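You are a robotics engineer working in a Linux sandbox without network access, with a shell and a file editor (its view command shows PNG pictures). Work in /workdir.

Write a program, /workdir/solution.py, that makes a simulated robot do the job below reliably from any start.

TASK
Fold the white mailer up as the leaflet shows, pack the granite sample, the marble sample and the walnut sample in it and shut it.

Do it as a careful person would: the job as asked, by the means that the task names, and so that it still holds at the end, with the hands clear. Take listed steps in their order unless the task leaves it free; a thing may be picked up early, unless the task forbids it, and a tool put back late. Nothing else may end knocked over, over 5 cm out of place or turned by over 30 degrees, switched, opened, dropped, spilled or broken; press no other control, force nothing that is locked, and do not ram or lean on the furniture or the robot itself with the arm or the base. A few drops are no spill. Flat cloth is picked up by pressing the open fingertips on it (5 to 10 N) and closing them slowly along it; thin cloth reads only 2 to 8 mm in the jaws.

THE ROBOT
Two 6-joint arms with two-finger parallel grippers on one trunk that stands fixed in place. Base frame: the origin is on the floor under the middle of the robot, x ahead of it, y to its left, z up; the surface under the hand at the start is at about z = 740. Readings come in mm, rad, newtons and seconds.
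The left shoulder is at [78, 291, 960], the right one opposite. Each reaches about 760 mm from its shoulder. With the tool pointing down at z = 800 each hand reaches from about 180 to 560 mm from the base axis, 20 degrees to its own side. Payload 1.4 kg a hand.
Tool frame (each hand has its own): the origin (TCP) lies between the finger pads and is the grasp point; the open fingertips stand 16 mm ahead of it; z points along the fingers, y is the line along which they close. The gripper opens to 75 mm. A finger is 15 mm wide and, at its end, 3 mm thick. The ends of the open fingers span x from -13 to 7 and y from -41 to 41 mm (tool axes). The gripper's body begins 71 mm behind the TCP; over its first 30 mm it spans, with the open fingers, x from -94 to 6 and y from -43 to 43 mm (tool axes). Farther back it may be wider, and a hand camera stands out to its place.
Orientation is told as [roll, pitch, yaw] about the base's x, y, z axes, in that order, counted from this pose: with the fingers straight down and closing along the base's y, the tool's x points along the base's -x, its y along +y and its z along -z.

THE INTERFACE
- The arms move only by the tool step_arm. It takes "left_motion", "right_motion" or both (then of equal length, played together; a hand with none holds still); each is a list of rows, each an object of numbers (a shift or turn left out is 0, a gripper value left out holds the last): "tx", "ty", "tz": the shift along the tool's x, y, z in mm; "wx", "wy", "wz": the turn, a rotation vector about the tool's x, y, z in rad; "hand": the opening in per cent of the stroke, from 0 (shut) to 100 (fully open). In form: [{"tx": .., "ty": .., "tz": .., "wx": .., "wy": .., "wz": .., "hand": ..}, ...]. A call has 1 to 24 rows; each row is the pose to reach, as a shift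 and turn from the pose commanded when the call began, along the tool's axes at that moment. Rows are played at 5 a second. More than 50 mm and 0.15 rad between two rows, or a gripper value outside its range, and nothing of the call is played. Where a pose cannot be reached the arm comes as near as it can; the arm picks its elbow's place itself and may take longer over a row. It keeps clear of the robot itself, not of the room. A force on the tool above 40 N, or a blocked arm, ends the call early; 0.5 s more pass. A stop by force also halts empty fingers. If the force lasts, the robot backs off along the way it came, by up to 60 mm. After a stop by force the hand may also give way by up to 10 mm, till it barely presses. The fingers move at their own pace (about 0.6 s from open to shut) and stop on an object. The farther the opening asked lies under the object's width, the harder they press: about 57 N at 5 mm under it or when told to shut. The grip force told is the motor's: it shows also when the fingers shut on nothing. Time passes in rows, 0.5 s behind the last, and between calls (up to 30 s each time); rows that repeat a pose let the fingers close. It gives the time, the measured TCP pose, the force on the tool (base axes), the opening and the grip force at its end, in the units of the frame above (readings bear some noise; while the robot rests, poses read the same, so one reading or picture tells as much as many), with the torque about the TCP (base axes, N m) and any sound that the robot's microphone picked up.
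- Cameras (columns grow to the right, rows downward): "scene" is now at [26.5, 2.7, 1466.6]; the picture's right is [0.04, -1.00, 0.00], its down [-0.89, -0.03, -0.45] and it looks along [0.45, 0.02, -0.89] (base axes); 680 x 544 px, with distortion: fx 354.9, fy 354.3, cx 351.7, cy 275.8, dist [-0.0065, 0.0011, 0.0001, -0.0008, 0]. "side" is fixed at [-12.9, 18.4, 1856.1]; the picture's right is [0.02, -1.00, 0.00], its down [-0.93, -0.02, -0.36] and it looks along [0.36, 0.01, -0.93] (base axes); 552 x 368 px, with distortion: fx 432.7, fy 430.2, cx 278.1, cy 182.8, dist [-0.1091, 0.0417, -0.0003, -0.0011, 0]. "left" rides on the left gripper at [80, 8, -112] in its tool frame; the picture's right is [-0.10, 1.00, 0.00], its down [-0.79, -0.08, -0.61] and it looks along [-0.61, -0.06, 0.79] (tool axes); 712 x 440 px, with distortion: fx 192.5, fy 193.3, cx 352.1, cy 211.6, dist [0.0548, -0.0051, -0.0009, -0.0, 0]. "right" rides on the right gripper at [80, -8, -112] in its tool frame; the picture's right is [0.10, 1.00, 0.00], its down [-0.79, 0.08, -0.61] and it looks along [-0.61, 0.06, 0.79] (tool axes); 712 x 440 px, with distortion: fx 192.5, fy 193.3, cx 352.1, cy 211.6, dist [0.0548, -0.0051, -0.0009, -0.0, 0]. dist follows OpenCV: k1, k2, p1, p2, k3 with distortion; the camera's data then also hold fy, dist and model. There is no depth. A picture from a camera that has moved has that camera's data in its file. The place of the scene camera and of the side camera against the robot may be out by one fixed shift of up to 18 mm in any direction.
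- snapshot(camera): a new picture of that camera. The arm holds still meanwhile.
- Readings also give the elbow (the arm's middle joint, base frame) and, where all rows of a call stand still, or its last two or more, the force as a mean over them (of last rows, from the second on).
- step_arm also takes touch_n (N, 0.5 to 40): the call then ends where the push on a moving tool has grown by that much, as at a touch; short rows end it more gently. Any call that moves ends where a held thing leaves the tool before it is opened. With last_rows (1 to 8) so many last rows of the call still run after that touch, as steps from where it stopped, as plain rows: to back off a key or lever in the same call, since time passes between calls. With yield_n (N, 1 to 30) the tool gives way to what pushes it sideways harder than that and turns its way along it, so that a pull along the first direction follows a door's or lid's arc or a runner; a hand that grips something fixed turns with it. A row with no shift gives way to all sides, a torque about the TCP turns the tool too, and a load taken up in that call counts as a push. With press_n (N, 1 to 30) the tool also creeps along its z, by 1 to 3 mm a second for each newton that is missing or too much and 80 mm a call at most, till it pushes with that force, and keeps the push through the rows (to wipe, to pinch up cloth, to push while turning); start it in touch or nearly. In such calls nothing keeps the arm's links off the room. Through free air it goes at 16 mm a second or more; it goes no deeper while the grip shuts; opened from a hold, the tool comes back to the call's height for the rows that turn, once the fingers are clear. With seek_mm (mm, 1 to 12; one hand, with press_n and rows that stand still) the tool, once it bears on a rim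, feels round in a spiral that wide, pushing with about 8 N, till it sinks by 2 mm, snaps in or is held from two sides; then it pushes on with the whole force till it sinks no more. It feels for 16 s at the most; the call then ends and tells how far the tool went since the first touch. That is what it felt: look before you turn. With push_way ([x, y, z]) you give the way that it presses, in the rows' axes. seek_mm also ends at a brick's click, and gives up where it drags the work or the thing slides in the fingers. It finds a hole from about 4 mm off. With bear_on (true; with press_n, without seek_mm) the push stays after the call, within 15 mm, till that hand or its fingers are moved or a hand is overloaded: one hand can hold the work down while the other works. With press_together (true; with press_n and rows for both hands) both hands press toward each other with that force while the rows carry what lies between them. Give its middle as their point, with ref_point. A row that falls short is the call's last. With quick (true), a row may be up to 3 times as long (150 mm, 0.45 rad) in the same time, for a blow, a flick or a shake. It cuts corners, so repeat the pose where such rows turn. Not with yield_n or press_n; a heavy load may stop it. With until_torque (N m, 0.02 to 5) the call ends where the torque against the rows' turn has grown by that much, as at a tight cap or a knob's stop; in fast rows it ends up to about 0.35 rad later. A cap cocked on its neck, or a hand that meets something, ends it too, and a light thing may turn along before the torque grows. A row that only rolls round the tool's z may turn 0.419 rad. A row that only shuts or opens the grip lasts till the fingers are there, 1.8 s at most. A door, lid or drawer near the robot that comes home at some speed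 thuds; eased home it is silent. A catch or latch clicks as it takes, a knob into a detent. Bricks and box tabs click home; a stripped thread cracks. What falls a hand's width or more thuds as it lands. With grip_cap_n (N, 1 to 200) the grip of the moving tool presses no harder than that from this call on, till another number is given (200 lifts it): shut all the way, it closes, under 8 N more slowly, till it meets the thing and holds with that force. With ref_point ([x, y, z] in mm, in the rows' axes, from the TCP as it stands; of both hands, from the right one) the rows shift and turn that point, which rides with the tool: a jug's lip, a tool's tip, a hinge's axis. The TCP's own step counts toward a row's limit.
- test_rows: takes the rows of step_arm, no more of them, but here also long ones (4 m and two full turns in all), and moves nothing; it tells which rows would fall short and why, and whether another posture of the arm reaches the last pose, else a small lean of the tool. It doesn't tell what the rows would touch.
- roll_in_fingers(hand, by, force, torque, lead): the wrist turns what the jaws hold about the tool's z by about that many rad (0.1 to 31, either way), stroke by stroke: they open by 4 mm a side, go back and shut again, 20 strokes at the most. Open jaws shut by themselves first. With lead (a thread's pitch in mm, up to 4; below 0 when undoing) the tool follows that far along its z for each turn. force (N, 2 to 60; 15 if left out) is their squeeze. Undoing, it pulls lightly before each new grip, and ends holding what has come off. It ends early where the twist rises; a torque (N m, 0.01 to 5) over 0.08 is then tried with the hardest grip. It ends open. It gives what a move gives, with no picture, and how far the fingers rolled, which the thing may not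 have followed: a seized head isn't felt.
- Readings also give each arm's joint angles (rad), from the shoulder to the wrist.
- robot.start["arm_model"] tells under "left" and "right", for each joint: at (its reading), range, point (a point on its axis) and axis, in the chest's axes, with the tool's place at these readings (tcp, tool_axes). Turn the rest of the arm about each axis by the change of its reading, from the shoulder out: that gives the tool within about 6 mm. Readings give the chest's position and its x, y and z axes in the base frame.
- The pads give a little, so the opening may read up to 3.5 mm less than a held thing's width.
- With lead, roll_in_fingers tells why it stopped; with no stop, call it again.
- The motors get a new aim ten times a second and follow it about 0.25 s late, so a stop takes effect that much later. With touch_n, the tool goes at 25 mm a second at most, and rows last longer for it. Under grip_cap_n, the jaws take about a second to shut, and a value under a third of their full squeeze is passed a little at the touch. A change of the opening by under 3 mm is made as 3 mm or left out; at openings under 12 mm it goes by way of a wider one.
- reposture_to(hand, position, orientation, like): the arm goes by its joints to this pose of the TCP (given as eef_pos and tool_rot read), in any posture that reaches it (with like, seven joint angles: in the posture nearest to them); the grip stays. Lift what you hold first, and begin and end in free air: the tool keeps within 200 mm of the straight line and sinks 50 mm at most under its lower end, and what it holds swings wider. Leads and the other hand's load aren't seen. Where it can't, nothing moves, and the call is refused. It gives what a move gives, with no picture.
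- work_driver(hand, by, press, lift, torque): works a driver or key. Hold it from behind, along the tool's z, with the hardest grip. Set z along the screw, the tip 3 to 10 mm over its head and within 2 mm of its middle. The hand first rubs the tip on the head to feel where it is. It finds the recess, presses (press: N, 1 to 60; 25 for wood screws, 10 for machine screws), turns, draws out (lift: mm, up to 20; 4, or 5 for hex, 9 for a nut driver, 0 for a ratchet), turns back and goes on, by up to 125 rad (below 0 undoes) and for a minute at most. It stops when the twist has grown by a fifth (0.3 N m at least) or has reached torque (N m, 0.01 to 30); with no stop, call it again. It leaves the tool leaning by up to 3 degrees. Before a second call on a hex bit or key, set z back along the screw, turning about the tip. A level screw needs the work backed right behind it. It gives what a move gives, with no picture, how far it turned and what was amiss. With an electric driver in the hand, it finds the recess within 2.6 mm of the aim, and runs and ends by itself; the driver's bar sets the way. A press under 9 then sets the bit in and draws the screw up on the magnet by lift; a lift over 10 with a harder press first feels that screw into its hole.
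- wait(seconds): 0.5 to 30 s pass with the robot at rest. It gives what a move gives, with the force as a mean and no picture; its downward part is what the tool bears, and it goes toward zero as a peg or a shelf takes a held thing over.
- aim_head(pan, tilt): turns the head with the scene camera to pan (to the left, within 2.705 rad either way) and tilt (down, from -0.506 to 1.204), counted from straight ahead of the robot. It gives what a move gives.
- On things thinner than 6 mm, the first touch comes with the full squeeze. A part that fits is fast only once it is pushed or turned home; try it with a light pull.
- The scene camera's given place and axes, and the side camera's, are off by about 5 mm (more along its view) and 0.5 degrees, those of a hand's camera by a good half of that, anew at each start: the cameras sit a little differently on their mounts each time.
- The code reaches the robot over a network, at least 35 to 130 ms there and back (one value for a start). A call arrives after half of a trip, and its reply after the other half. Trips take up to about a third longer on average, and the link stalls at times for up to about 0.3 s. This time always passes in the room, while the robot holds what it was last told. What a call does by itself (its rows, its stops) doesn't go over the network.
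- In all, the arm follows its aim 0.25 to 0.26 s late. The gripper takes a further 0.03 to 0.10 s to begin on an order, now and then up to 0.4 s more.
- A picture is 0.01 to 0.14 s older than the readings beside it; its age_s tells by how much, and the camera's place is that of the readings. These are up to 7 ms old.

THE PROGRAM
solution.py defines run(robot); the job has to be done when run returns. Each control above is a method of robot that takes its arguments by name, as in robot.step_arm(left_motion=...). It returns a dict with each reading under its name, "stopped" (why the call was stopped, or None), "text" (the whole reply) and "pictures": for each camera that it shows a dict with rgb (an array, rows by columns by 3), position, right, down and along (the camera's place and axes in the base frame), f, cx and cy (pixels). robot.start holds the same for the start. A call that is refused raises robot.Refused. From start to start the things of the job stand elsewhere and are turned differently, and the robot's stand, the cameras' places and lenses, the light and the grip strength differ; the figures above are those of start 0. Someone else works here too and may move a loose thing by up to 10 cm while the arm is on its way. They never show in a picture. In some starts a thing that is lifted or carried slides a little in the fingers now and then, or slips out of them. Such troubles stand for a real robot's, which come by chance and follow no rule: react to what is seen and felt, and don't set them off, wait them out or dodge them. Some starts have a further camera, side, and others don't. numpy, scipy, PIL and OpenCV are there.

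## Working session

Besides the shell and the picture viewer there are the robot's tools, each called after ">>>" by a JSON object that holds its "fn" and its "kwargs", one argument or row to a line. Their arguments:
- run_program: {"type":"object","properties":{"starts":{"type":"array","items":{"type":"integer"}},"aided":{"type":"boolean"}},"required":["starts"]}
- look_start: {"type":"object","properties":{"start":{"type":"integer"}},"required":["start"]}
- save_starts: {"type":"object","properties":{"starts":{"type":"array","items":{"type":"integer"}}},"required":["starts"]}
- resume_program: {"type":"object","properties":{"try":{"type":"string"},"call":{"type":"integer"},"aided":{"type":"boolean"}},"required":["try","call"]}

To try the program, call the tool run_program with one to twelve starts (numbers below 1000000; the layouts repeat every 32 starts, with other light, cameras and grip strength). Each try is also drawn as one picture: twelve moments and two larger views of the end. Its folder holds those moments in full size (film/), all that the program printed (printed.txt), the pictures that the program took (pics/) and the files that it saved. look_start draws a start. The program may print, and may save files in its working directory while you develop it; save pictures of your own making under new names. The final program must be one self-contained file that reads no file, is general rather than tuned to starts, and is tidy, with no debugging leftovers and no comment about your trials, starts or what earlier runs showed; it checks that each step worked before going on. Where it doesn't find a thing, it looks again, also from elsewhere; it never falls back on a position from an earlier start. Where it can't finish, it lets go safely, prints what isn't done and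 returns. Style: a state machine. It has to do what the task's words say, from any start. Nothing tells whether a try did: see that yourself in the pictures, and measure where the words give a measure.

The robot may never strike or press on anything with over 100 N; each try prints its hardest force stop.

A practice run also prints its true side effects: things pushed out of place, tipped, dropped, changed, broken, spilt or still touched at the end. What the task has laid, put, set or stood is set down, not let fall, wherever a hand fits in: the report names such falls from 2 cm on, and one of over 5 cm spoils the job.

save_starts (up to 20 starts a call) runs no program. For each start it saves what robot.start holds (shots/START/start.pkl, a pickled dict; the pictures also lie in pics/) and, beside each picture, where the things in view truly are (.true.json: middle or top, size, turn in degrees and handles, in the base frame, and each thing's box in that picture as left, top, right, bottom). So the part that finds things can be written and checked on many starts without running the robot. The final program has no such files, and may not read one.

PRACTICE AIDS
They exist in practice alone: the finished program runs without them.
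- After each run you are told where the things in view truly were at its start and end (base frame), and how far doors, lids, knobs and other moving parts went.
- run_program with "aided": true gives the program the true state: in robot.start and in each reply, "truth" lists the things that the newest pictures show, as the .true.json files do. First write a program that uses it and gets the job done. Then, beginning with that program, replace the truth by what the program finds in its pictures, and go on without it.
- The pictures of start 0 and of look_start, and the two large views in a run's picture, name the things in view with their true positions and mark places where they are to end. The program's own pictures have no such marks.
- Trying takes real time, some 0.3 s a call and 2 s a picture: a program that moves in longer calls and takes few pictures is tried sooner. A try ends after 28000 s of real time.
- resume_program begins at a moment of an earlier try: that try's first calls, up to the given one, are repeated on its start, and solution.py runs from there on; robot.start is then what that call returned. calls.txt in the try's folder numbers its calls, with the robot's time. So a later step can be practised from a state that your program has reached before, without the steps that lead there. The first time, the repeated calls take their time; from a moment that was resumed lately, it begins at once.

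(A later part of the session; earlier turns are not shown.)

```bash
cd /workdir/dev; cat lib/h_job.py; cat offs.py; cat off.py
```

```text
# ---------------------------------------------------------------- the job

# Poses (place, pointing, camera, in a hand's axes) like those of the work, from which the arms are calibrated.
CALIBRATION_POSES = [((235, -50, 130), (-0.3, 0.15, -1), (1, -0.7, 0)), ((70, -15, 80), HOLDING, OUTWARD),
                     ((240, -10, 65), (-0.19, 0, -1), FORWARD), ((70, 130, 80), (-0.3, 0.3, -1), (1, -0.7, 0)),
                     ((175, 100, 70), (-0.9, 0.05, -0.44), FORWARD), ((105, -12, 70), (0, 0.5, -1), FORWARD),
                     ((160, -40, 65), *ear_pose(15)), ((50, 18, 70), (-0.55, 0, -1), FORWARD),
                     ((200, 10, 100), (-0.87, 0.4, -0.58), (-0.5, -0.87, 0)), ((80, -115, 65), (-0.3, 0.25, -1), OUTWARD)]


class Job:
    """What is known of the bench, the mailer and the samples, and the looks that keep it up to date."""

    def __init__(self, robot):
        self.rig, self.calibration = Rig(robot), Calibration()
        self.left, self.right = self.hands = [Hand(self, arm) for arm in self.rig.arms]
        self.station = Mailer(382, -10, -90)
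        self.mailer = self.bench = None
        self.samples, self.packed = {}, {}
        self.tries, self.clicks, self.finished = Counter(), Counter(), set()

    def fold(self, name):
        return self.mailer.folds[name]

    def expect(self, folds):
        self.mailer.folds.update(folds)

    def missing(self):
        return [kind for kind in SAMPLES if kind not in self.samples and kind not in self.packed]

    def in_place(self, tolerance):
        """The mailer is near its station, or is not to be dragged any more."""
        return self.mailer.distance_from(self.station) < tolerance or self.fold("lid") > 25

    def stand_back(self):
        self.rig.swing(*[(hand.arm, hand.aside()) for hand in self.hands])

    def stand_wide(self):
        self.rig.swing(*[(arm, Step(vec(215, 430 * arm.side, 915), tool_axes(-EZ, (-1, 0.3 * arm.side, 0))))
                         for arm in self.rig.arms])

    def pictures(self, arms):
        return [self.rig.picture()] + [self.rig.picture(arm) for arm in arms]

    def look(self, doubts, arms=None):
        """Measures the mailer's place and folds; searches for it if it is not where it was."""
        pictures = self.pictures(self.rig.arms if arms is None else arms)
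        locked = {name for hand in self.hands if self.clicks[hand.end + "side"] > 1 for name in locked_folds(hand.end)}
        doubts = [(low, high) for low, high in doubts if locked.isdisjoint(low)]
        self.expect(dict.fromkeys(locked, 90))
        seen = self.mailer.changed()
        best = track(pictures, seen, doubts), seen
        if best[0] < 0.7:
            for seen in search_mailer(pictures[0], self.mailer, self.mailer.pose[2] + np.arange(-72, 73, 4))[:3]:
                best = max(best, (track(pictures, seen, doubts), seen), key=lambda pair: pair[0])
        if best[0] < 0.5:
            raise Trouble("the mailer is not seen")
        self.mailer = best[1]
        for hand in self.hands:
            if side_done(self, hand.end):
                self.expect(locked_folds(hand.end))

    def review(self, doubts):
        """Looks at what has come of a step, and again from farther off if the mailer is not made out."""
        try:
            if self.fold("lid") > 25:
                self.rig.swing(*[(hand.arm, hand.abreast()) for hand in self.hands])
            self.look(doubts, None if "calibrate" in self.finished else [])
        except Trouble:
            self.stand_wide()
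            self.look(doubts, [])
            self.stand_back()
        if self.bench:
            self.station = choose_station(self.bench, self.mailer)

    def confirm(self, *arms):
        """Checks that the mailer is still where the hands are making for."""
        seen = self.mailer.changed()
        share = track(self.pictures(arms), seen, [])
        if share < 0.5 or seen.distance_from(self.mailer) > 8:
            raise Trouble("the mailer has moved")
        if arms:
            self.mailer.pose = seen.pose

    def survey(self, again):
        """Finds the flat blank."""
        self.stand_wide()
        self.rig.take(self.rig.robot.aim_head(pan=(0.0, 0.15, -0.15)[again % 3], tilt=1.1))
        picture = self.rig.picture()
        for blank in search_mailer(picture, self.station, range(-180, 180, 4))[:4]:
            if track([picture], blank, []) > 0.6:
                self.mailer = Mailer(*blank.pose)
                return

    def map_bench(self, again):
        self.stand_wide()
        self.look([], [])
        self.bench = Bench(self.rig.picture(), self.mailer)

    def calibrate(self, count):
        blank, before = Mailer(*self.mailer.pose), len(self.calibration.sightings)
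        poses = CALIBRATION_POSES[:count]
        self.calibration.add(self.rig.picture(), blank)
        for pair in zip(poses, poses[1:] + poses[:1]):
            self.rig.swing(*[(hand.arm, hand.step(*pose, mailer=Mailer(382, -10, -90)))
                             for hand, pose in zip(self.hands, pair)])
            for arm in self.rig.arms:
                self.calibration.add(self.rig.picture(arm), blank)
        self.stand_back()
        seen = blank.changed()
        still = track([self.rig.picture()], seen, []) > 0.6 and seen.distance_from(blank) < 5
        if not still or len(self.calibration.sightings) < before + count:
            self.calibration.forget(blank)
            raise Trouble("the blank was not seen well enough")
        self.mailer = seen

    def find_samples(self, again):
        """Looks for the missing samples from one place after another."""
        for stand in (self.stand_wide, self.stand_back)[::-1 if again % 2 else 1]:
            stand()
            pictures = self.pictures(self.rig.arms)
            for kind in self.missing():
                sample = search_sample(pictures, self.mailer, self.bench, kind, min(0.015 * again, 0.1))
                if sample and (np.abs(self.mailer.local(sample.p)[:2]) < (100, 60)).all():
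                    self.packed[kind] = self.mailer.local(sample.p) + 3 * EZ
                elif sample:
                    self.samples[kind] = sample
            if not self.missing():
                break
        self.stand_back()

    def withdraw(self, arm):
        """Sets down what a hand holds, draws it back along its fingers, and brings it up and out to its side."""
        rig, middle = self.rig, self.station.pose[1]
        if rig.carrying and 39 < arm.gap < 48 and arm.aim.grip == 0:
            with suppress(Trouble):
                rig.move((arm, lifted(arm.aim, TABLE + 5 - arm.aim.p[2])), speed=5, touch_n=10)
        now = arm.pose()._replace(grip=min(arm.gap + (10 if rig.carrying or arm.gap < 3 else 40), 75))
        back = now.p - 40 * now.R[:, 2]
        up = vec(*back[:2], max(back[2], TABLE + 100))
        out = vec(up[0], middle + arm.side * max(arm.side * (up[1] - middle), 220), up[2])
        for place in (now.p, now.p, back, up, out):
            with suppress(Trouble):
                rig.move((arm, arm.leaned(now._replace(p=place))), speed=15, grip_cap_n=200)
        rig.anchor(arm)

    def let_go(self):
        """Frees both hands, the one that holds the mailer down last, and stands back."""
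        for _ in range(3):
            for hand in sorted(self.hands, key=lambda hand: hand.pinned is not None):
                if hand.other.pinned:
                    with suppress(Trouble):
                        hand.other.press(10)
                self.withdraw(hand.arm)
                hand.pinned = None
            self.rig.carrying = False
            with suppress(Trouble):
                return self.stand_back()
        raise Trouble("the hands are not free")


# ---------------------------------------------------------------- the state machine

# A state: its action (job, earlier tries), whether its goal holds (job, degrees of slack), the folds that have to be
# measured after it, and how often it may be tried.
State = namedtuple("State", "act holds doubts tries", defaults=((), 5))


def folded(job, slack, wanted):
    return all(job.fold(name) >= angle - slack for name, angle in wanted.items())


def ears_begun(job):
    return any(job.fold(name) > 45 for name in NAMES if "ear" in name)


def ears_of(wall, low, high):
    return [doubt(f"{end} {wall} ear", low, high) for end in ("left", "right")]


def ears_state(end):
    ears = f"{end} front ear", f"{end} back ear"
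    return State(lambda job, again: fold_ears(getattr(job, end), again),
                 lambda job, slack: folded(job, slack, dict.fromkeys(ears, EAR_WANTED)) or side_done(job, end + " ")
                 or side_curled(job, end + " "),
                 [doubt("front", 65, 110), doubt("back", 65, 100)] + [doubt(ear, -60, 120) for ear in ears])


def side_state(end):
    shapes = ((0, 0, 0), (90, 90, 90)), ((0, 0, 0), (12, 115, 48)), ((45, 40, 10), (45, 80, 70))
    doubts = [(side_folds(end + " ", *low), side_folds(end + " ", *high)) for low, high in shapes]
    return State(lambda job, again: roll_side(getattr(job, end), again), lambda job, slack: side_done(job, end + " "),
                 doubts + [doubt(name, 0, 100) for name in side_folds(end + " ", 0, 0, 0)])


def packing_state(kind):
    return State(lambda job, again: pack_sample(job, kind, again), lambda job, slack: kind in job.packed, tries=8)


def wing_state(end):
    return State(lambda job, again: fold_wing(getattr(job, end), again),
                 lambda job, slack: folded(job, slack, {end + " wing": 89}) or job.fold("lid") > 75,
                 [doubt("lid", -20, 10), doubt(end + " wing", -10, 115)])


STATES = {
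    "survey": State(Job.survey, lambda job, slack: job.mailer is not None),
    "calibrate": State(lambda job, again: job.calibrate(6), lambda job, slack: "calibrate" in job.finished),
    "map bench": State(Job.map_bench, lambda job, slack: job.bench is not None),
    "find samples": State(Job.find_samples, lambda job, slack: not job.missing(), tries=12),
    "clear bench": State(clear_bench, lambda job, slack: slack > 18 or side_done(job, "right ")
                         or not samples_in_the_way(job), tries=12),
    "bring mailer": State(move_mailer, lambda job, slack: job.in_place(45), tries=12),
    "place mailer": State(move_mailer, lambda job, slack: job.in_place((11 if job.fold("front") < 45 else 20) + slack),
                          tries=12),
    "refine calibration": State(lambda job, again: job.calibrate(10),
                                lambda job, slack: "refine calibration" in job.finished),
    "front wall": State(fold_front_wall, lambda job, slack: folded(job, slack, {"front": 88}) or ears_begun(job),
                        [doubt("front", 0, 110)] + ears_of("front", -75, 10)),
    "lift lid": State(lift_lid, lambda job, slack: job.fold("back") > 25,
                      [doubt("back", 0, 70), doubt("right wing", 0, 60)]),
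    "back wall": State(fold_back_wall, lambda job, slack: folded(job, slack, {"back": 87}) or ears_begun(job),
                       [doubt("back", 40, 105)] + ears_of("back", -75, 10)),
    "left ears": ears_state("left"),
    "right ears": ears_state("right"),
    "square walls": State(square_walls, lambda job, slack: side_done(job, "left ")
                          or "square walls" in job.finished and folded(job, slack, {"front": 87, "back": 87}),
                          [doubt("front", 70, 105), doubt("back", 70, 100)]),
    "left side": side_state("left"),
    "flatten wing": State(flatten_wing, lambda job, slack: job.fold("right wing") < 12 + slack
                          or side_done(job, "right "), [doubt("right wing", -25, 50)]),
    "right side": side_state("right"),
    **{"pack " + kind: packing_state(kind) for kind in SAMPLES},
    "tuck flap": State(fold_tuck_flap, lambda job, slack: folded(job, slack, {"tuck": 55}),
                       [doubt("lid", -20, 10), doubt("tuck", -10, 90)]),
    "left wing": wing_state("left"),
    "right wing": wing_state("right"),
    "shut lid": State(shut_lid, lambda job, slack: job.fold("lid") > 81, [doubt("lid", -10, 92)]),
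}


def next_state(job, last):
    """The first state whose goal does not hold. Goals are eased for states that are past or often tried."""
    order = list(STATES)
    for name, state in STATES.items():
        slack = 2 * max(job.tries[name] - 1, 0) + 3 * (order.index(name) < order.index(last))
        if not state.holds(job, slack):
            return name
    return None


def perform(job, name):
    """Carries out a state's action, lets go if it goes wrong, and looks at what came of it."""
    state, errors = STATES[name], (Trouble, job.rig.robot.Refused)
    job.tries[name] += 1
    job.rig.clicks = job.clicks[name]
    try:
        state.act(job, job.tries[name] - 1)
        job.finished.add(name)
    except errors as trouble:
        print(f"{name}: {trouble}")
        job.let_go()
    job.clicks[name] = job.rig.clicks
    job.rig.anchor(*[arm for arm in job.rig.arms if arm.adrift])
    if job.mailer:
        job.review(state.doubts)


def run(robot):
    job, name = Job(robot), "survey"
    try:
        while name and job.tries[name] < STATES[name].tries:
            perform(job, name)
            name = next_state(job, name)
    except (Trouble, robot.Refused) as trouble:
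        print(f"{name}: {trouble}")
    if name:
        print("Not done:", ", ".join(list(STATES)[list(STATES).index(name):]))
# offs.py x y yaw [steps]: worst margins of the fold steps over all logged calibrations
exec(open('/workdir/dev/off.py').read().replace("'off.py' in","'zzz' in"))
TERMS=pickle.load(open('/workdir/dev/terms.pkl','rb')); _fj=fake_job; _note=Fake.note
def note(s,k,v):
    if v<s.worst.get(k,1e9):
        f=sys._getframe(); w=''
        while f and not w:
            if 'f_fold' in f.f_code.co_filename or 'g_carry' in f.f_code.co_filename:
                if f.f_code.co_name not in('move','swing'): w=f'{f.f_code.co_name}:{f.f_lineno}'
            f=f.f_back
        s.worst[k]=v; s.__dict__.setdefault('where',{})[k]=w
Fake.note=note
def report(s): w=s.worst; s.worst={}; return {k:(v,s.where[k]) for k,v in w.items()}
Fake.report=report
def sweep(x,y,yaw,starts=None):
    global fake_job
    res={}
    for st in starts or TERMS:
        def fake_job(*a):
            f,job=_fj(*a)
            for arm,t in zip(job.rig.arms,TERMS[st][0]): arm.terms[:]=t; arm.resync()
            return f,job
        for name,r in run_folds(x,y,yaw)[1].items():
            if isinstance(r,str): print(st,name,r); continue
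            for k,(v,w) in r.items(): res.setdefault((name,k),[]).append((round(v),st,w))
    for (name,k),v in res.items():
        v.sort()
        if v[0][0]<(2 if 'joint' in k else 1 if 'keep' in k else 25): print(' ',name,k,v[0],[a[0] for a in v[1:4]],'med',v[len(v)//2][0])
if 'offs.py' in sys.argv[0]:
    if len(sys.argv)>4: FOLDS[:]=sys.argv[4].split(',')
    sweep(*map(float,sys.argv[1:4]))
# offline kinematic + clearance check: python3 dev/off.py x y yaw [clear]
exec(open('/workdir/dev/L.py').read())
from scipy.spatial import cKDTree
def cloud(g,side):
    P=[];tag=[]
    for s in range(0,72,6):
        xb=np.interp(s,[0,51,71],[-6,-50,-90]); t=np.interp(s,[0,26,71],[2,9,22])
        for x in np.linspace(xb,6,max(2,int((6-xb)/10))):
            for sg in(1,-1): P+= [(x,sg*(g/2+t),-s),(x,sg*g/2,-s)]; tag+=['tip' if s<25 else 'finger']*2
    for s in(87,102,117):
        for x in np.linspace(-94,6,8):
            for y in np.linspace(-43,43,7): P.append((x,y,-s)); tag.append('body')
    for s in range(125,220,15):
        for a in range(0,360,30): r=32 if s<160 else 42; P.append((-44+r*cosd(a),r*sind(a),-s)); tag.append('motor')
    for d in np.array(np.meshgrid(*[[-1,0,1]]*3)).reshape(3,-1).T: P.append(vec(80,8*side,-132)+d*16); tag.append('cam')
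    for t in np.linspace(0,1,6): P.append(vec(-10,0,-150)*t+vec(70,8*side,-140)*(1-t)); tag.append('cam')
    return np.array(P),np.array(tag)
GRID={}
for n,(par,cr,way,poly) in PANELS.items():
    c=np.array(poly,np.float32); lo,hi=c.min(0),c.max(0)
    g=[(x,y,1.5) for x in np.arange(lo[0],hi[0]+1,4) for y in np.arange(lo[1],hi[1]+1,4) if cv2.pointPolygonTest(c,(float(x),float(y)),False)>=0]
    GRID[n]=np.array(g+[(*p,1.5) for p in poly])
class Fake:
    Refused=RuntimeError
    def __init__(s,clear=False,st=0):
        st=start(st); s.worst={}; s.clear=clear; s.low=[]; s.trees=None,None
        s.pose={n:(vec(*st[n+'_eef_pos']),Rotation.from_euler('xyz',st[n+'_tool_rot']).as_matrix()@DOWN) for n in('left','right')}; s.gap=dict(left=75,right=75)
        s.start=s.reply(); s.rows=0; s.calls=0; s.mingap=0
    def reply(s):
        r=dict(stopped=None,text='',clock=0)
        for n,(p,R) in s.pose.items():
            q=inverse(1 if n=='left' else -1,p,R)
            r.update({n+'_eef_pos':list(p),n+'_tool_rot':list(Rotation.from_matrix(R@DOWN.T).as_euler('xyz')),n+'_joint angles':list(np.insert(q,2,0)),n+'_contact_force':[0,0,0],n+'_finger_gap':s.gap[n],n+'_finger_force':0})
        return r
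    def note(s,k,v):
        if v<s.worst.get(k,1e9): s.worst[k]=v
    def check(s,moving,free):
        C={}
        for n,(p,R) in s.pose.items():
            side=1 if n=='left' else -1; q=inverse(side,p,R); s.note(n[0]+' joint%d'%np.minimum(q-JOINT_LOW,JOINT_HIGH-q).argmin(),joint_room(q)*100); s.note(n[0]+' keepout',body_room(side,q))
            if not s.clear: continue
            pts=forward(side,q)[2]; P,tag=cloud(s.gap[n],side); P=(P+TIP)@R.T+p
            for i,j,r in((2,3,38),(3,4,42)):
                ax=unit(pts[j]-pts[i]); u=unit(cross(ax,EZ+.01)); v=cross(ax,u)
                Q=[pts[i]+(pts[j]-pts[i])*t+r*(u*cosd(b)+v*sind(b)) for t in np.linspace(0,1.1,14 if i==2 else 5) for b in range(0,360,40)]
                P=np.vstack([P,Q]); tag=np.concatenate([tag,['arm']*len(Q)])
            C[n]=P,tag; s.note(n[0]+' table',P[(tag!='tip')&(tag!='finger'),2].min()-740); s.low.append(P[P[:,2]<740+26])
        def links(n):
            p,R=s.pose[n]; side=1 if n=='left' else -1; pts=forward(side,inverse(side,p,R))[2]; t=np.linspace(0,1,12)[:,None]
            return np.vstack([a+(b-a)*t for a,b in((pts[2],pts[3]),(pts[3],pts[4]),(pts[4],p+R@[-44,0,-120]))])
        s.note('links',cdist(links('left'),links('right')).min()-130)
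        if not s.clear: return
        s.note('hands',cKDTree(C['left'][0]).query(C['right'][0])[0].min())
        box=s.job.mailer; key=str((box.pose,box.folds))
        if s.trees[0]!=key: s.trees=key,{pn:cKDTree(box.points(pn,g)) for pn,g in GRID.items()}
        for pn,T in s.trees[1].items():
            for n in moving:
                P,tag=C[n]
                if not free: P,tag=P[(tag!='tip')&(tag!='finger')],tag[(tag!='tip')&(tag!='finger')]
                d=T.query(P,distance_upper_bound=30)[0]
                if d.min()<(12 if free else 6): s.note(f'{"SWING " if free else ""}{n[0]}.{tag[d.argmin()]}~{short(pn)}',d.min())
    def step_arm(s,**k):
        f=sys._getframe(); free=False
        while f: free|=f.f_code.co_name=='swing'; f=f.f_back
        base=dict(s.pose); N=len(k.get('left_motion') or k['right_motion']); s.rows+=N; s.calls+=1
        for i in range(N):
            for n in s.pose:
                if n+'_motion' in k:
                    r=k[n+'_motion'][i]; p,R=base[n]; s.pose[n]=p+R@[r['tx'],r['ty'],r['tz']],R@rot([r['wx'],r['wy'],r['wz']]); s.gap[n]=max(r['hand']*.75,s.mingap)
            if i%2==0 or i==N-1: s.check([n for n in s.pose if n+'_motion' in k],free)
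        return s.reply()
    def wait(s,seconds): return s.reply()
    def reposture_to(s,**k): return s.reply()
    def report(s):
        out=[f'{k}={v:.0f}' for k,v in s.worst.items() if v<(5 if 'joint' in k else 8 if 'keep' in k else 30 if 'links' in k else 15)]; s.worst={}; return ' '.join(out)
_scoop=Flap.scoop
Flap.scoop=lambda *a:_scoop(*a) or True
def fake_job(x,y,yaw,clear=False,st=0):
    f=Fake(clear,st); job=f.job=Job(f); job.mailer=Mailer(x,y,yaw); job.station=Mailer(x,y,-90)
    job.confirm=lambda *a:None; job.clicks=Counter(); job.rig.picture=lambda a=None:None
    def look(doubts,arms=None):
        for lo,hi in doubts: job.expect({k:20 if 'top' in k else 12 for k in lo})
    job.look=look; return f,job
FOLDS=['front wall','lift lid','back wall','left ears','right ears','square walls','left side','flatten wing','right side','tuck flap','left wing','right wing','shut lid']
def run_folds(x,y,yaw,clear=False):
    f,job=fake_job(x,y,yaw,clear); job.packed={k:vec(x,4,3) for k,x in zip(SAMPLES,SLOTS)}; job.stand_wide(); job.stand_back(); out={'start':f.report()}
    for name in FOLDS:
        try: STATES[name].act(job,0); out[name]=f.report()
        except Trouble as t:
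            import traceback; out[name]='FAIL '+str(t)+str([l.split(',')[1] for l in traceback.format_exc().split('\n') if 'f_fold' in l])
            for a in job.rig.arms: a.resync()
            job.stand_back(); f.report()
    return f,out
if __name__=='__main__' and 'off.py' in sys.argv[0]:
    f,out=run_folds(*map(float,sys.argv[1:4]),len(sys.argv)>4)
    for k,v in out.items():
        if v: print(k,':',v)
    print('rows',f.rows,'calls',f.calls)
    if f.clear:
        L=f.job.mailer.local(np.vstack(f.low))
        for Y in range(-180,330,30):
            m=(L[:,1]>=Y)&(L[:,1]<Y+30)
            if m.any(): print(Y,int(L[m,0].min()),int(L[m,0].max()),end=' | ')
```

```bash
cd /workdir/dev; cat lib/a_kin.py lib/b_rig.py
```

```text
import math
import re
from collections import Counter, namedtuple
from contextlib import suppress
from itertools import product

import cv2
import numpy as np
from scipy.ndimage import map_coordinates
from scipy.spatial.distance import cdist
from scipy.spatial.transform import Rotation

# ---------------------------------------------------------------- geometry

TABLE = 740.0
EX, EY, EZ = np.eye(3)
DOWN = np.diag([-1.0, 1.0, -1.0])


def vec(*values):
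    return np.array(values, float)


def unit(v):
    return v / (np.linalg.norm(v) + 1e-12)


def cross(a, b):
    return np.array([a[1] * b[2] - a[2] * b[1], a[2] * b[0] - a[0] * b[2], a[0] * b[1] - a[1] * b[0]])


def rot(v):
    """Rotation matrix of a rotation vector."""
    return cv2.Rodrigues(np.asarray(v, float))[0]


def rotvec(R):
    return Rotation.from_matrix(R).as_rotvec()


def turn(axis, degrees):
    return rot(axis * math.radians(degrees))


def wrap(degrees):
    return (degrees + 180.0) % 360.0 - 180.0


def sind(degrees):
    return math.sin(math.radians(degrees))


def cosd(degrees):
    return math.cos(math.radians(degrees))


def tool_axes(pointing, camera):
    """Axes of a tool whose fingers point one way and whose camera side faces, as near as it can, another."""
    z = unit(vec(*pointing))
    x = unit(vec(*camera) - (vec(*camera) @ z) * z)
    return np.array([x, cross(z, x), z]).T


# A fingertip pose, with the opening (mm) and the force (N) that the fingertips are to exert there.
Step = namedtuple("Step", "p R grip push", defaults=(0.0, np.zeros(3)))


def lifted(step, height):
    return step._replace(p=step.p + EZ * height)


def blend(a, b, t):
    """The step a fraction t of the way from step a to step b."""
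    return Step(a.p + (b.p - a.p) * t, a.R @ rot(rotvec(a.R.T @ b.R) * t), a.grip + (b.grip - a.grip) * t,
                a.push + (b.push - a.push) * t)


# ---------------------------------------------------------------- arms

JOINT_LOW = vec(-2.583, -1.536, 0.035, -1.536, 0.035, -2.059)
JOINT_HIGH = vec(3.019, 2.059, 3.054, 1.536, 3.107, 2.059)
JOINT_ZERO = vec(0, 0, math.pi / 2, 0, math.pi / 2, 0)
JOINT_POINTS = vec([60, 300, 919], [80, 300, 960], [80, 300, 1224], [325, 300, 1284], [399, 300, 1284],
                   [399, 300, 1284])
LINK_MASSES = vec(0.1, 1.47, 0.98, 0.47, 0.4, 0.75)
STIFFNESS = vec(240, 330, 220, 15, 13.5, 10)
TIP = vec(0.0, 0.0, 16.0)

# Spheres that cover a finger (x, mm behind the tip, radius) and the rest of the hand (x, y, z from the tips, radius).
FINGER_SPHERES = [(0, 5, 9), (-6, 18, 14), (-4, 34, 14), (-22, 34, 14), (-6, 52, 17), (-34, 52, 18), (-10, 72, 21),
                  (-44, 72, 24), (-74, 72, 22)]
HAND_SPHERES = [(-22, -26, -100, 34), (-22, 26, -100, 34), (-68, -26, -100, 34), (-68, 26, -100, 34),
                (-44, 0, -140, 45), (-44, 0, -185, 50), (20, 0, -140, 16), (50, 0, -138, 16), (80, 0, -132, 30)]

# Spread of the calibration terms: joint offsets, sag, play, base shift and tilt, camera mount.
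ARM_SPREAD = np.concatenate([[0.015, 0.02, 0.025, 0.04, 0.03, 0.05], [1e-6, 0.001, 0.001, 0.008, 0.008, 0.01],
                             [1e-6, 0.002, 0.002, 0.003, 0.002, 0.002], [10, 10, 5], [0.008] * 3,
                             [3, 3, 3], [0.006] * 3])


def forward(side, q):
    """TCP place and axes, and the joints' points and axes, at joint angles q."""
    axes = vec([0, 0, -side], [0, 1, 0], [0, 1, 0], [0, 1, 0], [0, 0, side], [-side, 0, 0])
    R, t, points, turned = np.eye(3), np.zeros(3), [], []
    for axis, point, angle in zip(axes, JOINT_POINTS * [1, side, 1], q - JOINT_ZERO):
        points.append(R @ point + t)
        turned.append(R @ axis)
        step = rot(axis * angle)
        t = R @ (point - step @ point) + t
        R = R @ step
    tool = R @ vec([0, 0, 1], [0, 1, 0], [-1, 0, 0])
    return R @ vec(565.3, 300 * side, 1240) + t, tool, np.array(points), np.array(turned)


def inverse(side, p, R):
    """Joint angles that put the TCP at p with axes R, or None."""
    wrist = p - 166.3 * R[:, 2] - 44 * R[:, 0] - vec(60, 300 * side, 960)
    swing = math.atan2(wrist[1], wrist[0])
    out = vec(math.cos(swing), math.sin(swing), 0)
    normal = vec(-out[1], out[0], 0)
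    lean = float(np.clip(R[:, 2] @ normal, -1, 1))
    link = unit(R[:, 2] - lean * normal)
    wrist = wrist - 74 * link
    r, h = wrist @ out - 20, wrist[2]
    upper, lower, crank = 264.0, math.hypot(245, 60), math.atan2(60, 245)
    cosine = (r * r + h * h - upper ** 2 - lower ** 2) / (2 * upper * lower)
    if abs(cosine) > 1:
        return None
    bend = math.acos(cosine)
    rise = math.atan2(h, r) + math.atan2(lower * math.sin(bend), upper + lower * cosine)
    pitch = (rise - bend - crank - math.atan2(link[2], link @ out) + math.pi) % (2 * math.pi) - math.pi
    x0 = cross(normal, link)
    roll = math.atan2(R[:, 0] @ cross(R[:, 2], x0), R[:, 0] @ x0)
    return vec(-side * swing, math.pi / 2 - rise, bend + crank, pitch, math.pi / 2 + side * math.asin(lean),
               -side * roll)


def joint_room(q):
    """How far (rad) the nearest joint is from its limit."""
    return -1.0 if q is None else float(min((q - JOINT_LOW).min(), (JOINT_HIGH - q).min()))


def body_room(side, q):
    """How far (mm) the hand is from the robot's platform and from the arm's own column."""
    p, R, points, _ = forward(side, q)
    parts = np.vstack([p + vec([0, 0, 0], [-30, 0, -45], [80, 8 * side, -112], [-44, 0, -90]) @ R.T, points[3]])
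    over = np.maximum(np.abs(parts) - [157, 450, 853], 0)
    over[:, 0] *= parts[:, 0] > 0
    beside = parts - [60, 300 * side, 998]
    beside[:, 2] = np.maximum(beside[:, 2], 0)
    return min((np.linalg.norm(over, axis=1) - [17, 30, 24, 57, 45]).min(),
               (np.linalg.norm(beside, axis=1) - [77, 90, 81, 103, 94]).min())


def kept_clear(side, q):
    """Joint angles like q, with the hand moved out and up as far as the robot's body calls for."""
    p, R = forward(side, q)[:2]
    away = unit((p - (0, 300 * side, 0)) * [1, 1, 0] + (50, 0, 80))
    for shift in range(0, 80, 4):
        moved = inverse(side, p + away * shift, R)
        if joint_room(moved) > 0.02 and body_room(side, moved) > 9:
            return moved
    return q


def gravity_torques(side, q):
    p, R, points, axes = forward(side, q)
    centres = np.array([points[0], (points[1] + points[2]) / 2, (points[2] + points[3]) / 2,
                        (points[3] + points[4]) / 2, points[4] + 20 * R[:, 2], p + R @ vec(-35, 0, -90)])
    mass = np.cumsum(LINK_MASSES[::-1])[::-1]
    lever = np.cumsum((centres * LINK_MASSES[:, None])[::-1], 0)[::-1] - points * mass[:, None]
    return 9.81e-3 * (lever[:, 0] * axes[:, 1] - lever[:, 1] * axes[:, 0])


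class Arm:
    """One arm: its calibration, its commanded pose and its last readings. Poses are those of the fingertips."""

    def __init__(self, name):
        self.name = name
        self.side = 1 if name == "left" else -1
        self.base = vec(60, 300 * self.side, TABLE)
        self.terms = np.zeros(len(ARM_SPREAD))
        self.trim = np.zeros(3)
        self.command = self.read = self.joints = self.force = self.gap = self.aim = None
        self.adrift = False

    def take(self, reply):
        angles = Rotation.from_euler("xyz", reply[self.name + "_tool_rot"])
        self.read = vec(*reply[self.name + "_eef_pos"]), angles.as_matrix() @ DOWN
        self.joints = np.delete(vec(*reply[self.name + "_joint angles"]), 2)
        self.force = vec(*reply[self.name + "_contact_force"])
        self.gap = reply[self.name + "_finger_gap"]

    def true_tcp(self, q, terms=None):
        c = self.terms if terms is None else terms
        torque = gravity_torques(self.side, q)
        p, R, points, _ = forward(self.side, q + c[:6] + c[6:12] * torque + c[12:18] * np.tanh(torque / 0.05))
        tilt = rot(c[21:24])
        return points[0] + tilt @ (p - points[0]) + c[18:21], tilt @ R

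    def pose(self):
        """Where the fingertips truly are."""
        p, R = self.true_tcp(self.joints)
        p = p + self.read[0] - forward(self.side, self.joints)[0]
        return Step(p + R @ TIP, R, self.gap)

    def spheres(self):
        """Centres and radii of spheres that cover the arm; the last three cover its camera."""
        tips, points = self.pose(), forward(self.side, self.joints)[2]
        fingers = [(x, way * (self.gap / 2 + r / 3), -back, r) for x, back, r in FINGER_SPHERES for way in (-1, 1)]
        hand = np.array(fingers + HAND_SPHERES)
        along = np.linspace(0, 1, 6)[:, None]
        links = np.vstack([points[1] + (points[2] - points[1]) * along, points[2] + (points[3] - points[2]) * along,
                           points[4], points[4] - 45 * tips.R[:, 2]])
        return np.vstack([links, tips.p + hand[:, :3] @ tips.R.T]), np.concatenate([np.full(14, 54.0), hand[:, 3]])

    def solve(self, step):
        """The joint angles to command for a step, or None."""
        goal = step.p - step.R @ TIP
        p, R = goal, step.R
        q = inverse(self.side, p, R)
        for _ in range(2):
            if q is None:
                return None
            at, turned = self.true_tcp(q)
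            p, R = p + goal - at, step.R @ turned.T @ R
            q = inverse(self.side, p, R)
        if q is not None and step.push.any():
            _, _, points, axes = forward(self.side, q)
            q = q + np.cross(axes, step.p - points) @ step.push / 1000 / STIFFNESS
        return q

    def skeleton(self, step):
        """Points along the middle of the forearm, the wrist and the hand at a step."""
        p, R, points, _ = forward(self.side, self.solve(step))
        return np.linspace(points[2:5], [*points[3:5], p - 44 * R[:, 0]], 8).reshape(-1, 3)

    def reaches(self, step, margin=0.06):
        q = self.solve(step)
        return joint_room(q) > margin and q[2] > 0.55 and body_room(self.side, q) > 8

    def leaned(self, step, headroom=0.0):
        """The step, with the fingers leaning out or in as far as the reach, there and so much higher, calls for."""
        axis = cross(unit((step.p - self.base) * [1, 1, 0]), EZ)
        for degrees in sorted(range(-21, 46, 3), key=abs):
            tried = step._replace(R=turn(axis, degrees) @ step.R)
            if all(self.reaches(lifted(tried, height)) for height in {0.0, headroom}):
                return tried
        return step

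    def resync(self):
        """Takes the measured pose for the commanded one, as the robot does after a stop; that is only nearly true."""
        grip = self.gap if self.aim is None else self.aim.grip
        self.command, self.aim, self.trim = self.read, self.pose()._replace(grip=grip), np.zeros(3)
        self.adrift = True


# ---------------------------------------------------------------- motion

class Trouble(Exception):
    """A step of the job did not work."""


class Rig:
    """Both arms, moved through true fingertip poses."""

    def __init__(self, robot):
        self.robot = robot
        self.carrying, self.clicks = False, 0
        self.head_terms = np.zeros(6)
        self.left, self.right = self.arms = Arm("left"), Arm("right")
        self.take(robot.start)
        for arm in self.arms:
            arm.resync()
            arm.adrift = False

    def take(self, reply):
        self.reply = reply
        for arm in self.arms:
            arm.take(reply)

    def other(self, arm):
        return self.left if arm is self.right else self.right

    def move(self, *jobs, speed=25.0, **options):
        """Moves arms along straight lines through their steps, at so many mm a row. False if it was stopped."""
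        plans = []
        for arm, way in jobs:
            at, steps = arm.aim, []
            for step in way if isinstance(way, list) else [way]:
                count = max(np.linalg.norm(step.p - at.p) / speed, np.linalg.norm(rotvec(at.R.T @ step.R)) / 0.11,
                            np.linalg.norm(step.push - at.push) / 5, 1)
                count = math.ceil(count - 1e-6)
                steps += [blend(at, step, i / count) for i in range(1, count + 1)]
                at = step
            plans.append((arm, [(step, arm.solve(step._replace(p=step.p + arm.trim))) for step in steps]))
        return self.play(plans, options)

    def swing(self, *jobs):
        """Moves arms by their joints through free air, each through its steps."""
        plans = []
        for arm, way in jobs:
            arm.trim = np.zeros(3)
            at, rows = inverse(arm.side, *arm.command), []
            at = arm.joints if at is None else at
            for step in way if isinstance(way, list) else [way]:
                q = arm.solve(step)
                if q is None:
                    raise Trouble(f"the {arm.name} hand can't reach {step.p.round()}")
                count = math.ceil(max(np.abs(q - at)[:3].sum() / 0.1, np.abs(q - at).sum() / 0.2, 1))
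                rows += [(step, kept_clear(arm.side, at + (q - at) * i / count)) for i in range(1, count)] + [(step, q)]
                at = q
            plans.append((arm, rows))
        return self.play(plans, {})

    def play(self, plans, options, patience=15):
        """Plays rows of (step, joint angles), going on after card has slid off a finger or jolted the resting hand."""
        plans = [(arm, self.spaced(arm, rows)) for arm, rows in plans]
        length = max(len(rows) for _, rows in plans)
        holding = [(arm, arm.aim) for arm in self.arms if arm not in dict(plans)]
        plans = [(arm, rows + rows[-1:] * (length - len(rows))) for arm, rows in plans]
        for first in range(0, length, 24):
            motion = {}
            for arm, rows in plans:
                p0, R0 = arm.command
                motion[arm.name + "_motion"] = [
                    dict(zip(("tx", "ty", "tz", "wx", "wy", "wz", "hand"),
                             map(float, (*R0.T @ (p - p0), *rotvec(R0.T @ R), np.clip(step.grip / 0.75, 0, 100)))))
                    for step, p, R in rows[first:first + 24]]
            self.take(self.robot.step_arm(**motion, **options))
            self.clicks += "".join(re.findall("heard:.*", self.reply["text"])).count("click")
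            halted = self.reply["stopped"] or "short" in self.reply["text"]
            for arm, rows in plans:
                step, p, R = rows[first:first + 24][-1]
                arm.aim, arm.command = step, (p, R)
            for arm in self.arms if self.reply["stopped"] else dict(plans) if halted else ():
                arm.resync()
            jolts = [arm.name + r" hand\): the force" for arm, aim in holding if aim.push.any()]
            lost = re.search(r"row (\d+).*(" + "|".join(["held thing left"] + jolts) + ")", self.reply["text"])
            if lost and patience > 0 and not self.carrying:
                if holding:
                    self.move(*holding, speed=4)
                done = min(first + int(lost[1]), length - 1)
                return self.play([(arm, [(step, inverse(arm.side, p, R)) for step, p, R in rows[done:]])
                                  for arm, rows in plans], options, patience - (5 if "force" in lost[2] else 1))
            if halted and "touch_n" in options and self.reply["stopped"]:
                return False
            if halted:
                raise Trouble("a move ended early: " + str(self.reply["stopped"] or "out of reach"))
        return True

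    @staticmethod
    def spaced(arm, rows):
        """TCP poses for the rows' joint angles, with more rows put in where one would be too long."""
        out, at = [], Step(*arm.command)
        for step, q in rows:
            if joint_room(q) < 0.004:
                raise Trouble(f"the {arm.name} hand can't reach {step.p.round()}")
            to = Step(*forward(arm.side, q)[:2])
            count = math.ceil(max(np.linalg.norm(to.p - at.p) / 45, np.linalg.norm(rotvec(at.R.T @ to.R)) / 0.14, 0.5))
            out += [(step, *blend(at, to, i / count)[:2]) for i in range(1, count + 1)]
            at = to
        return out

    def settle(self, *arms, tolerance=0.8, limit=8, **pressing):
        """Takes out what the soft joints leave of the way: in free air, or along a top that is pressed on."""
        for _ in range(3):
            errors = [(arm, (arm.aim.p - arm.pose().p) * [1, 1, not pressing]) for arm in arms]
            errors = [(arm, error) for arm, error in errors if np.linalg.norm(error) > tolerance]
            if not errors:
                return
            for arm, error in errors:
                trim = np.clip(arm.trim + 0.9 * error, -limit, limit)
                if joint_room(arm.solve(arm.aim._replace(p=arm.aim.p + trim))) > 0.01:
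                    arm.trim = trim
            self.move(*[(arm, arm.aim) for arm in arms], **pressing)

    def anchor(self, *arms):
        """Makes the commanded poses known again, in free air."""
        for arm in arms:
            place, angles, joints = (self.reply[arm.name + key] for key in ("_eef_pos", "_tool_rot", "_joint angles"))
            arm.resync()
            with suppress(self.robot.Refused):
                self.take(self.robot.reposture_to(hand=arm.name, position=place, orientation=angles, like=joints))
                arm.adrift = False

    def picture(self, arm=None):
        camera = arm.name if arm else "scene"
        return Picture(self.robot.snapshot(camera=camera)["pictures"][camera], self, arm)

    def wait(self, seconds):
        self.take(self.robot.wait(seconds=seconds))
```

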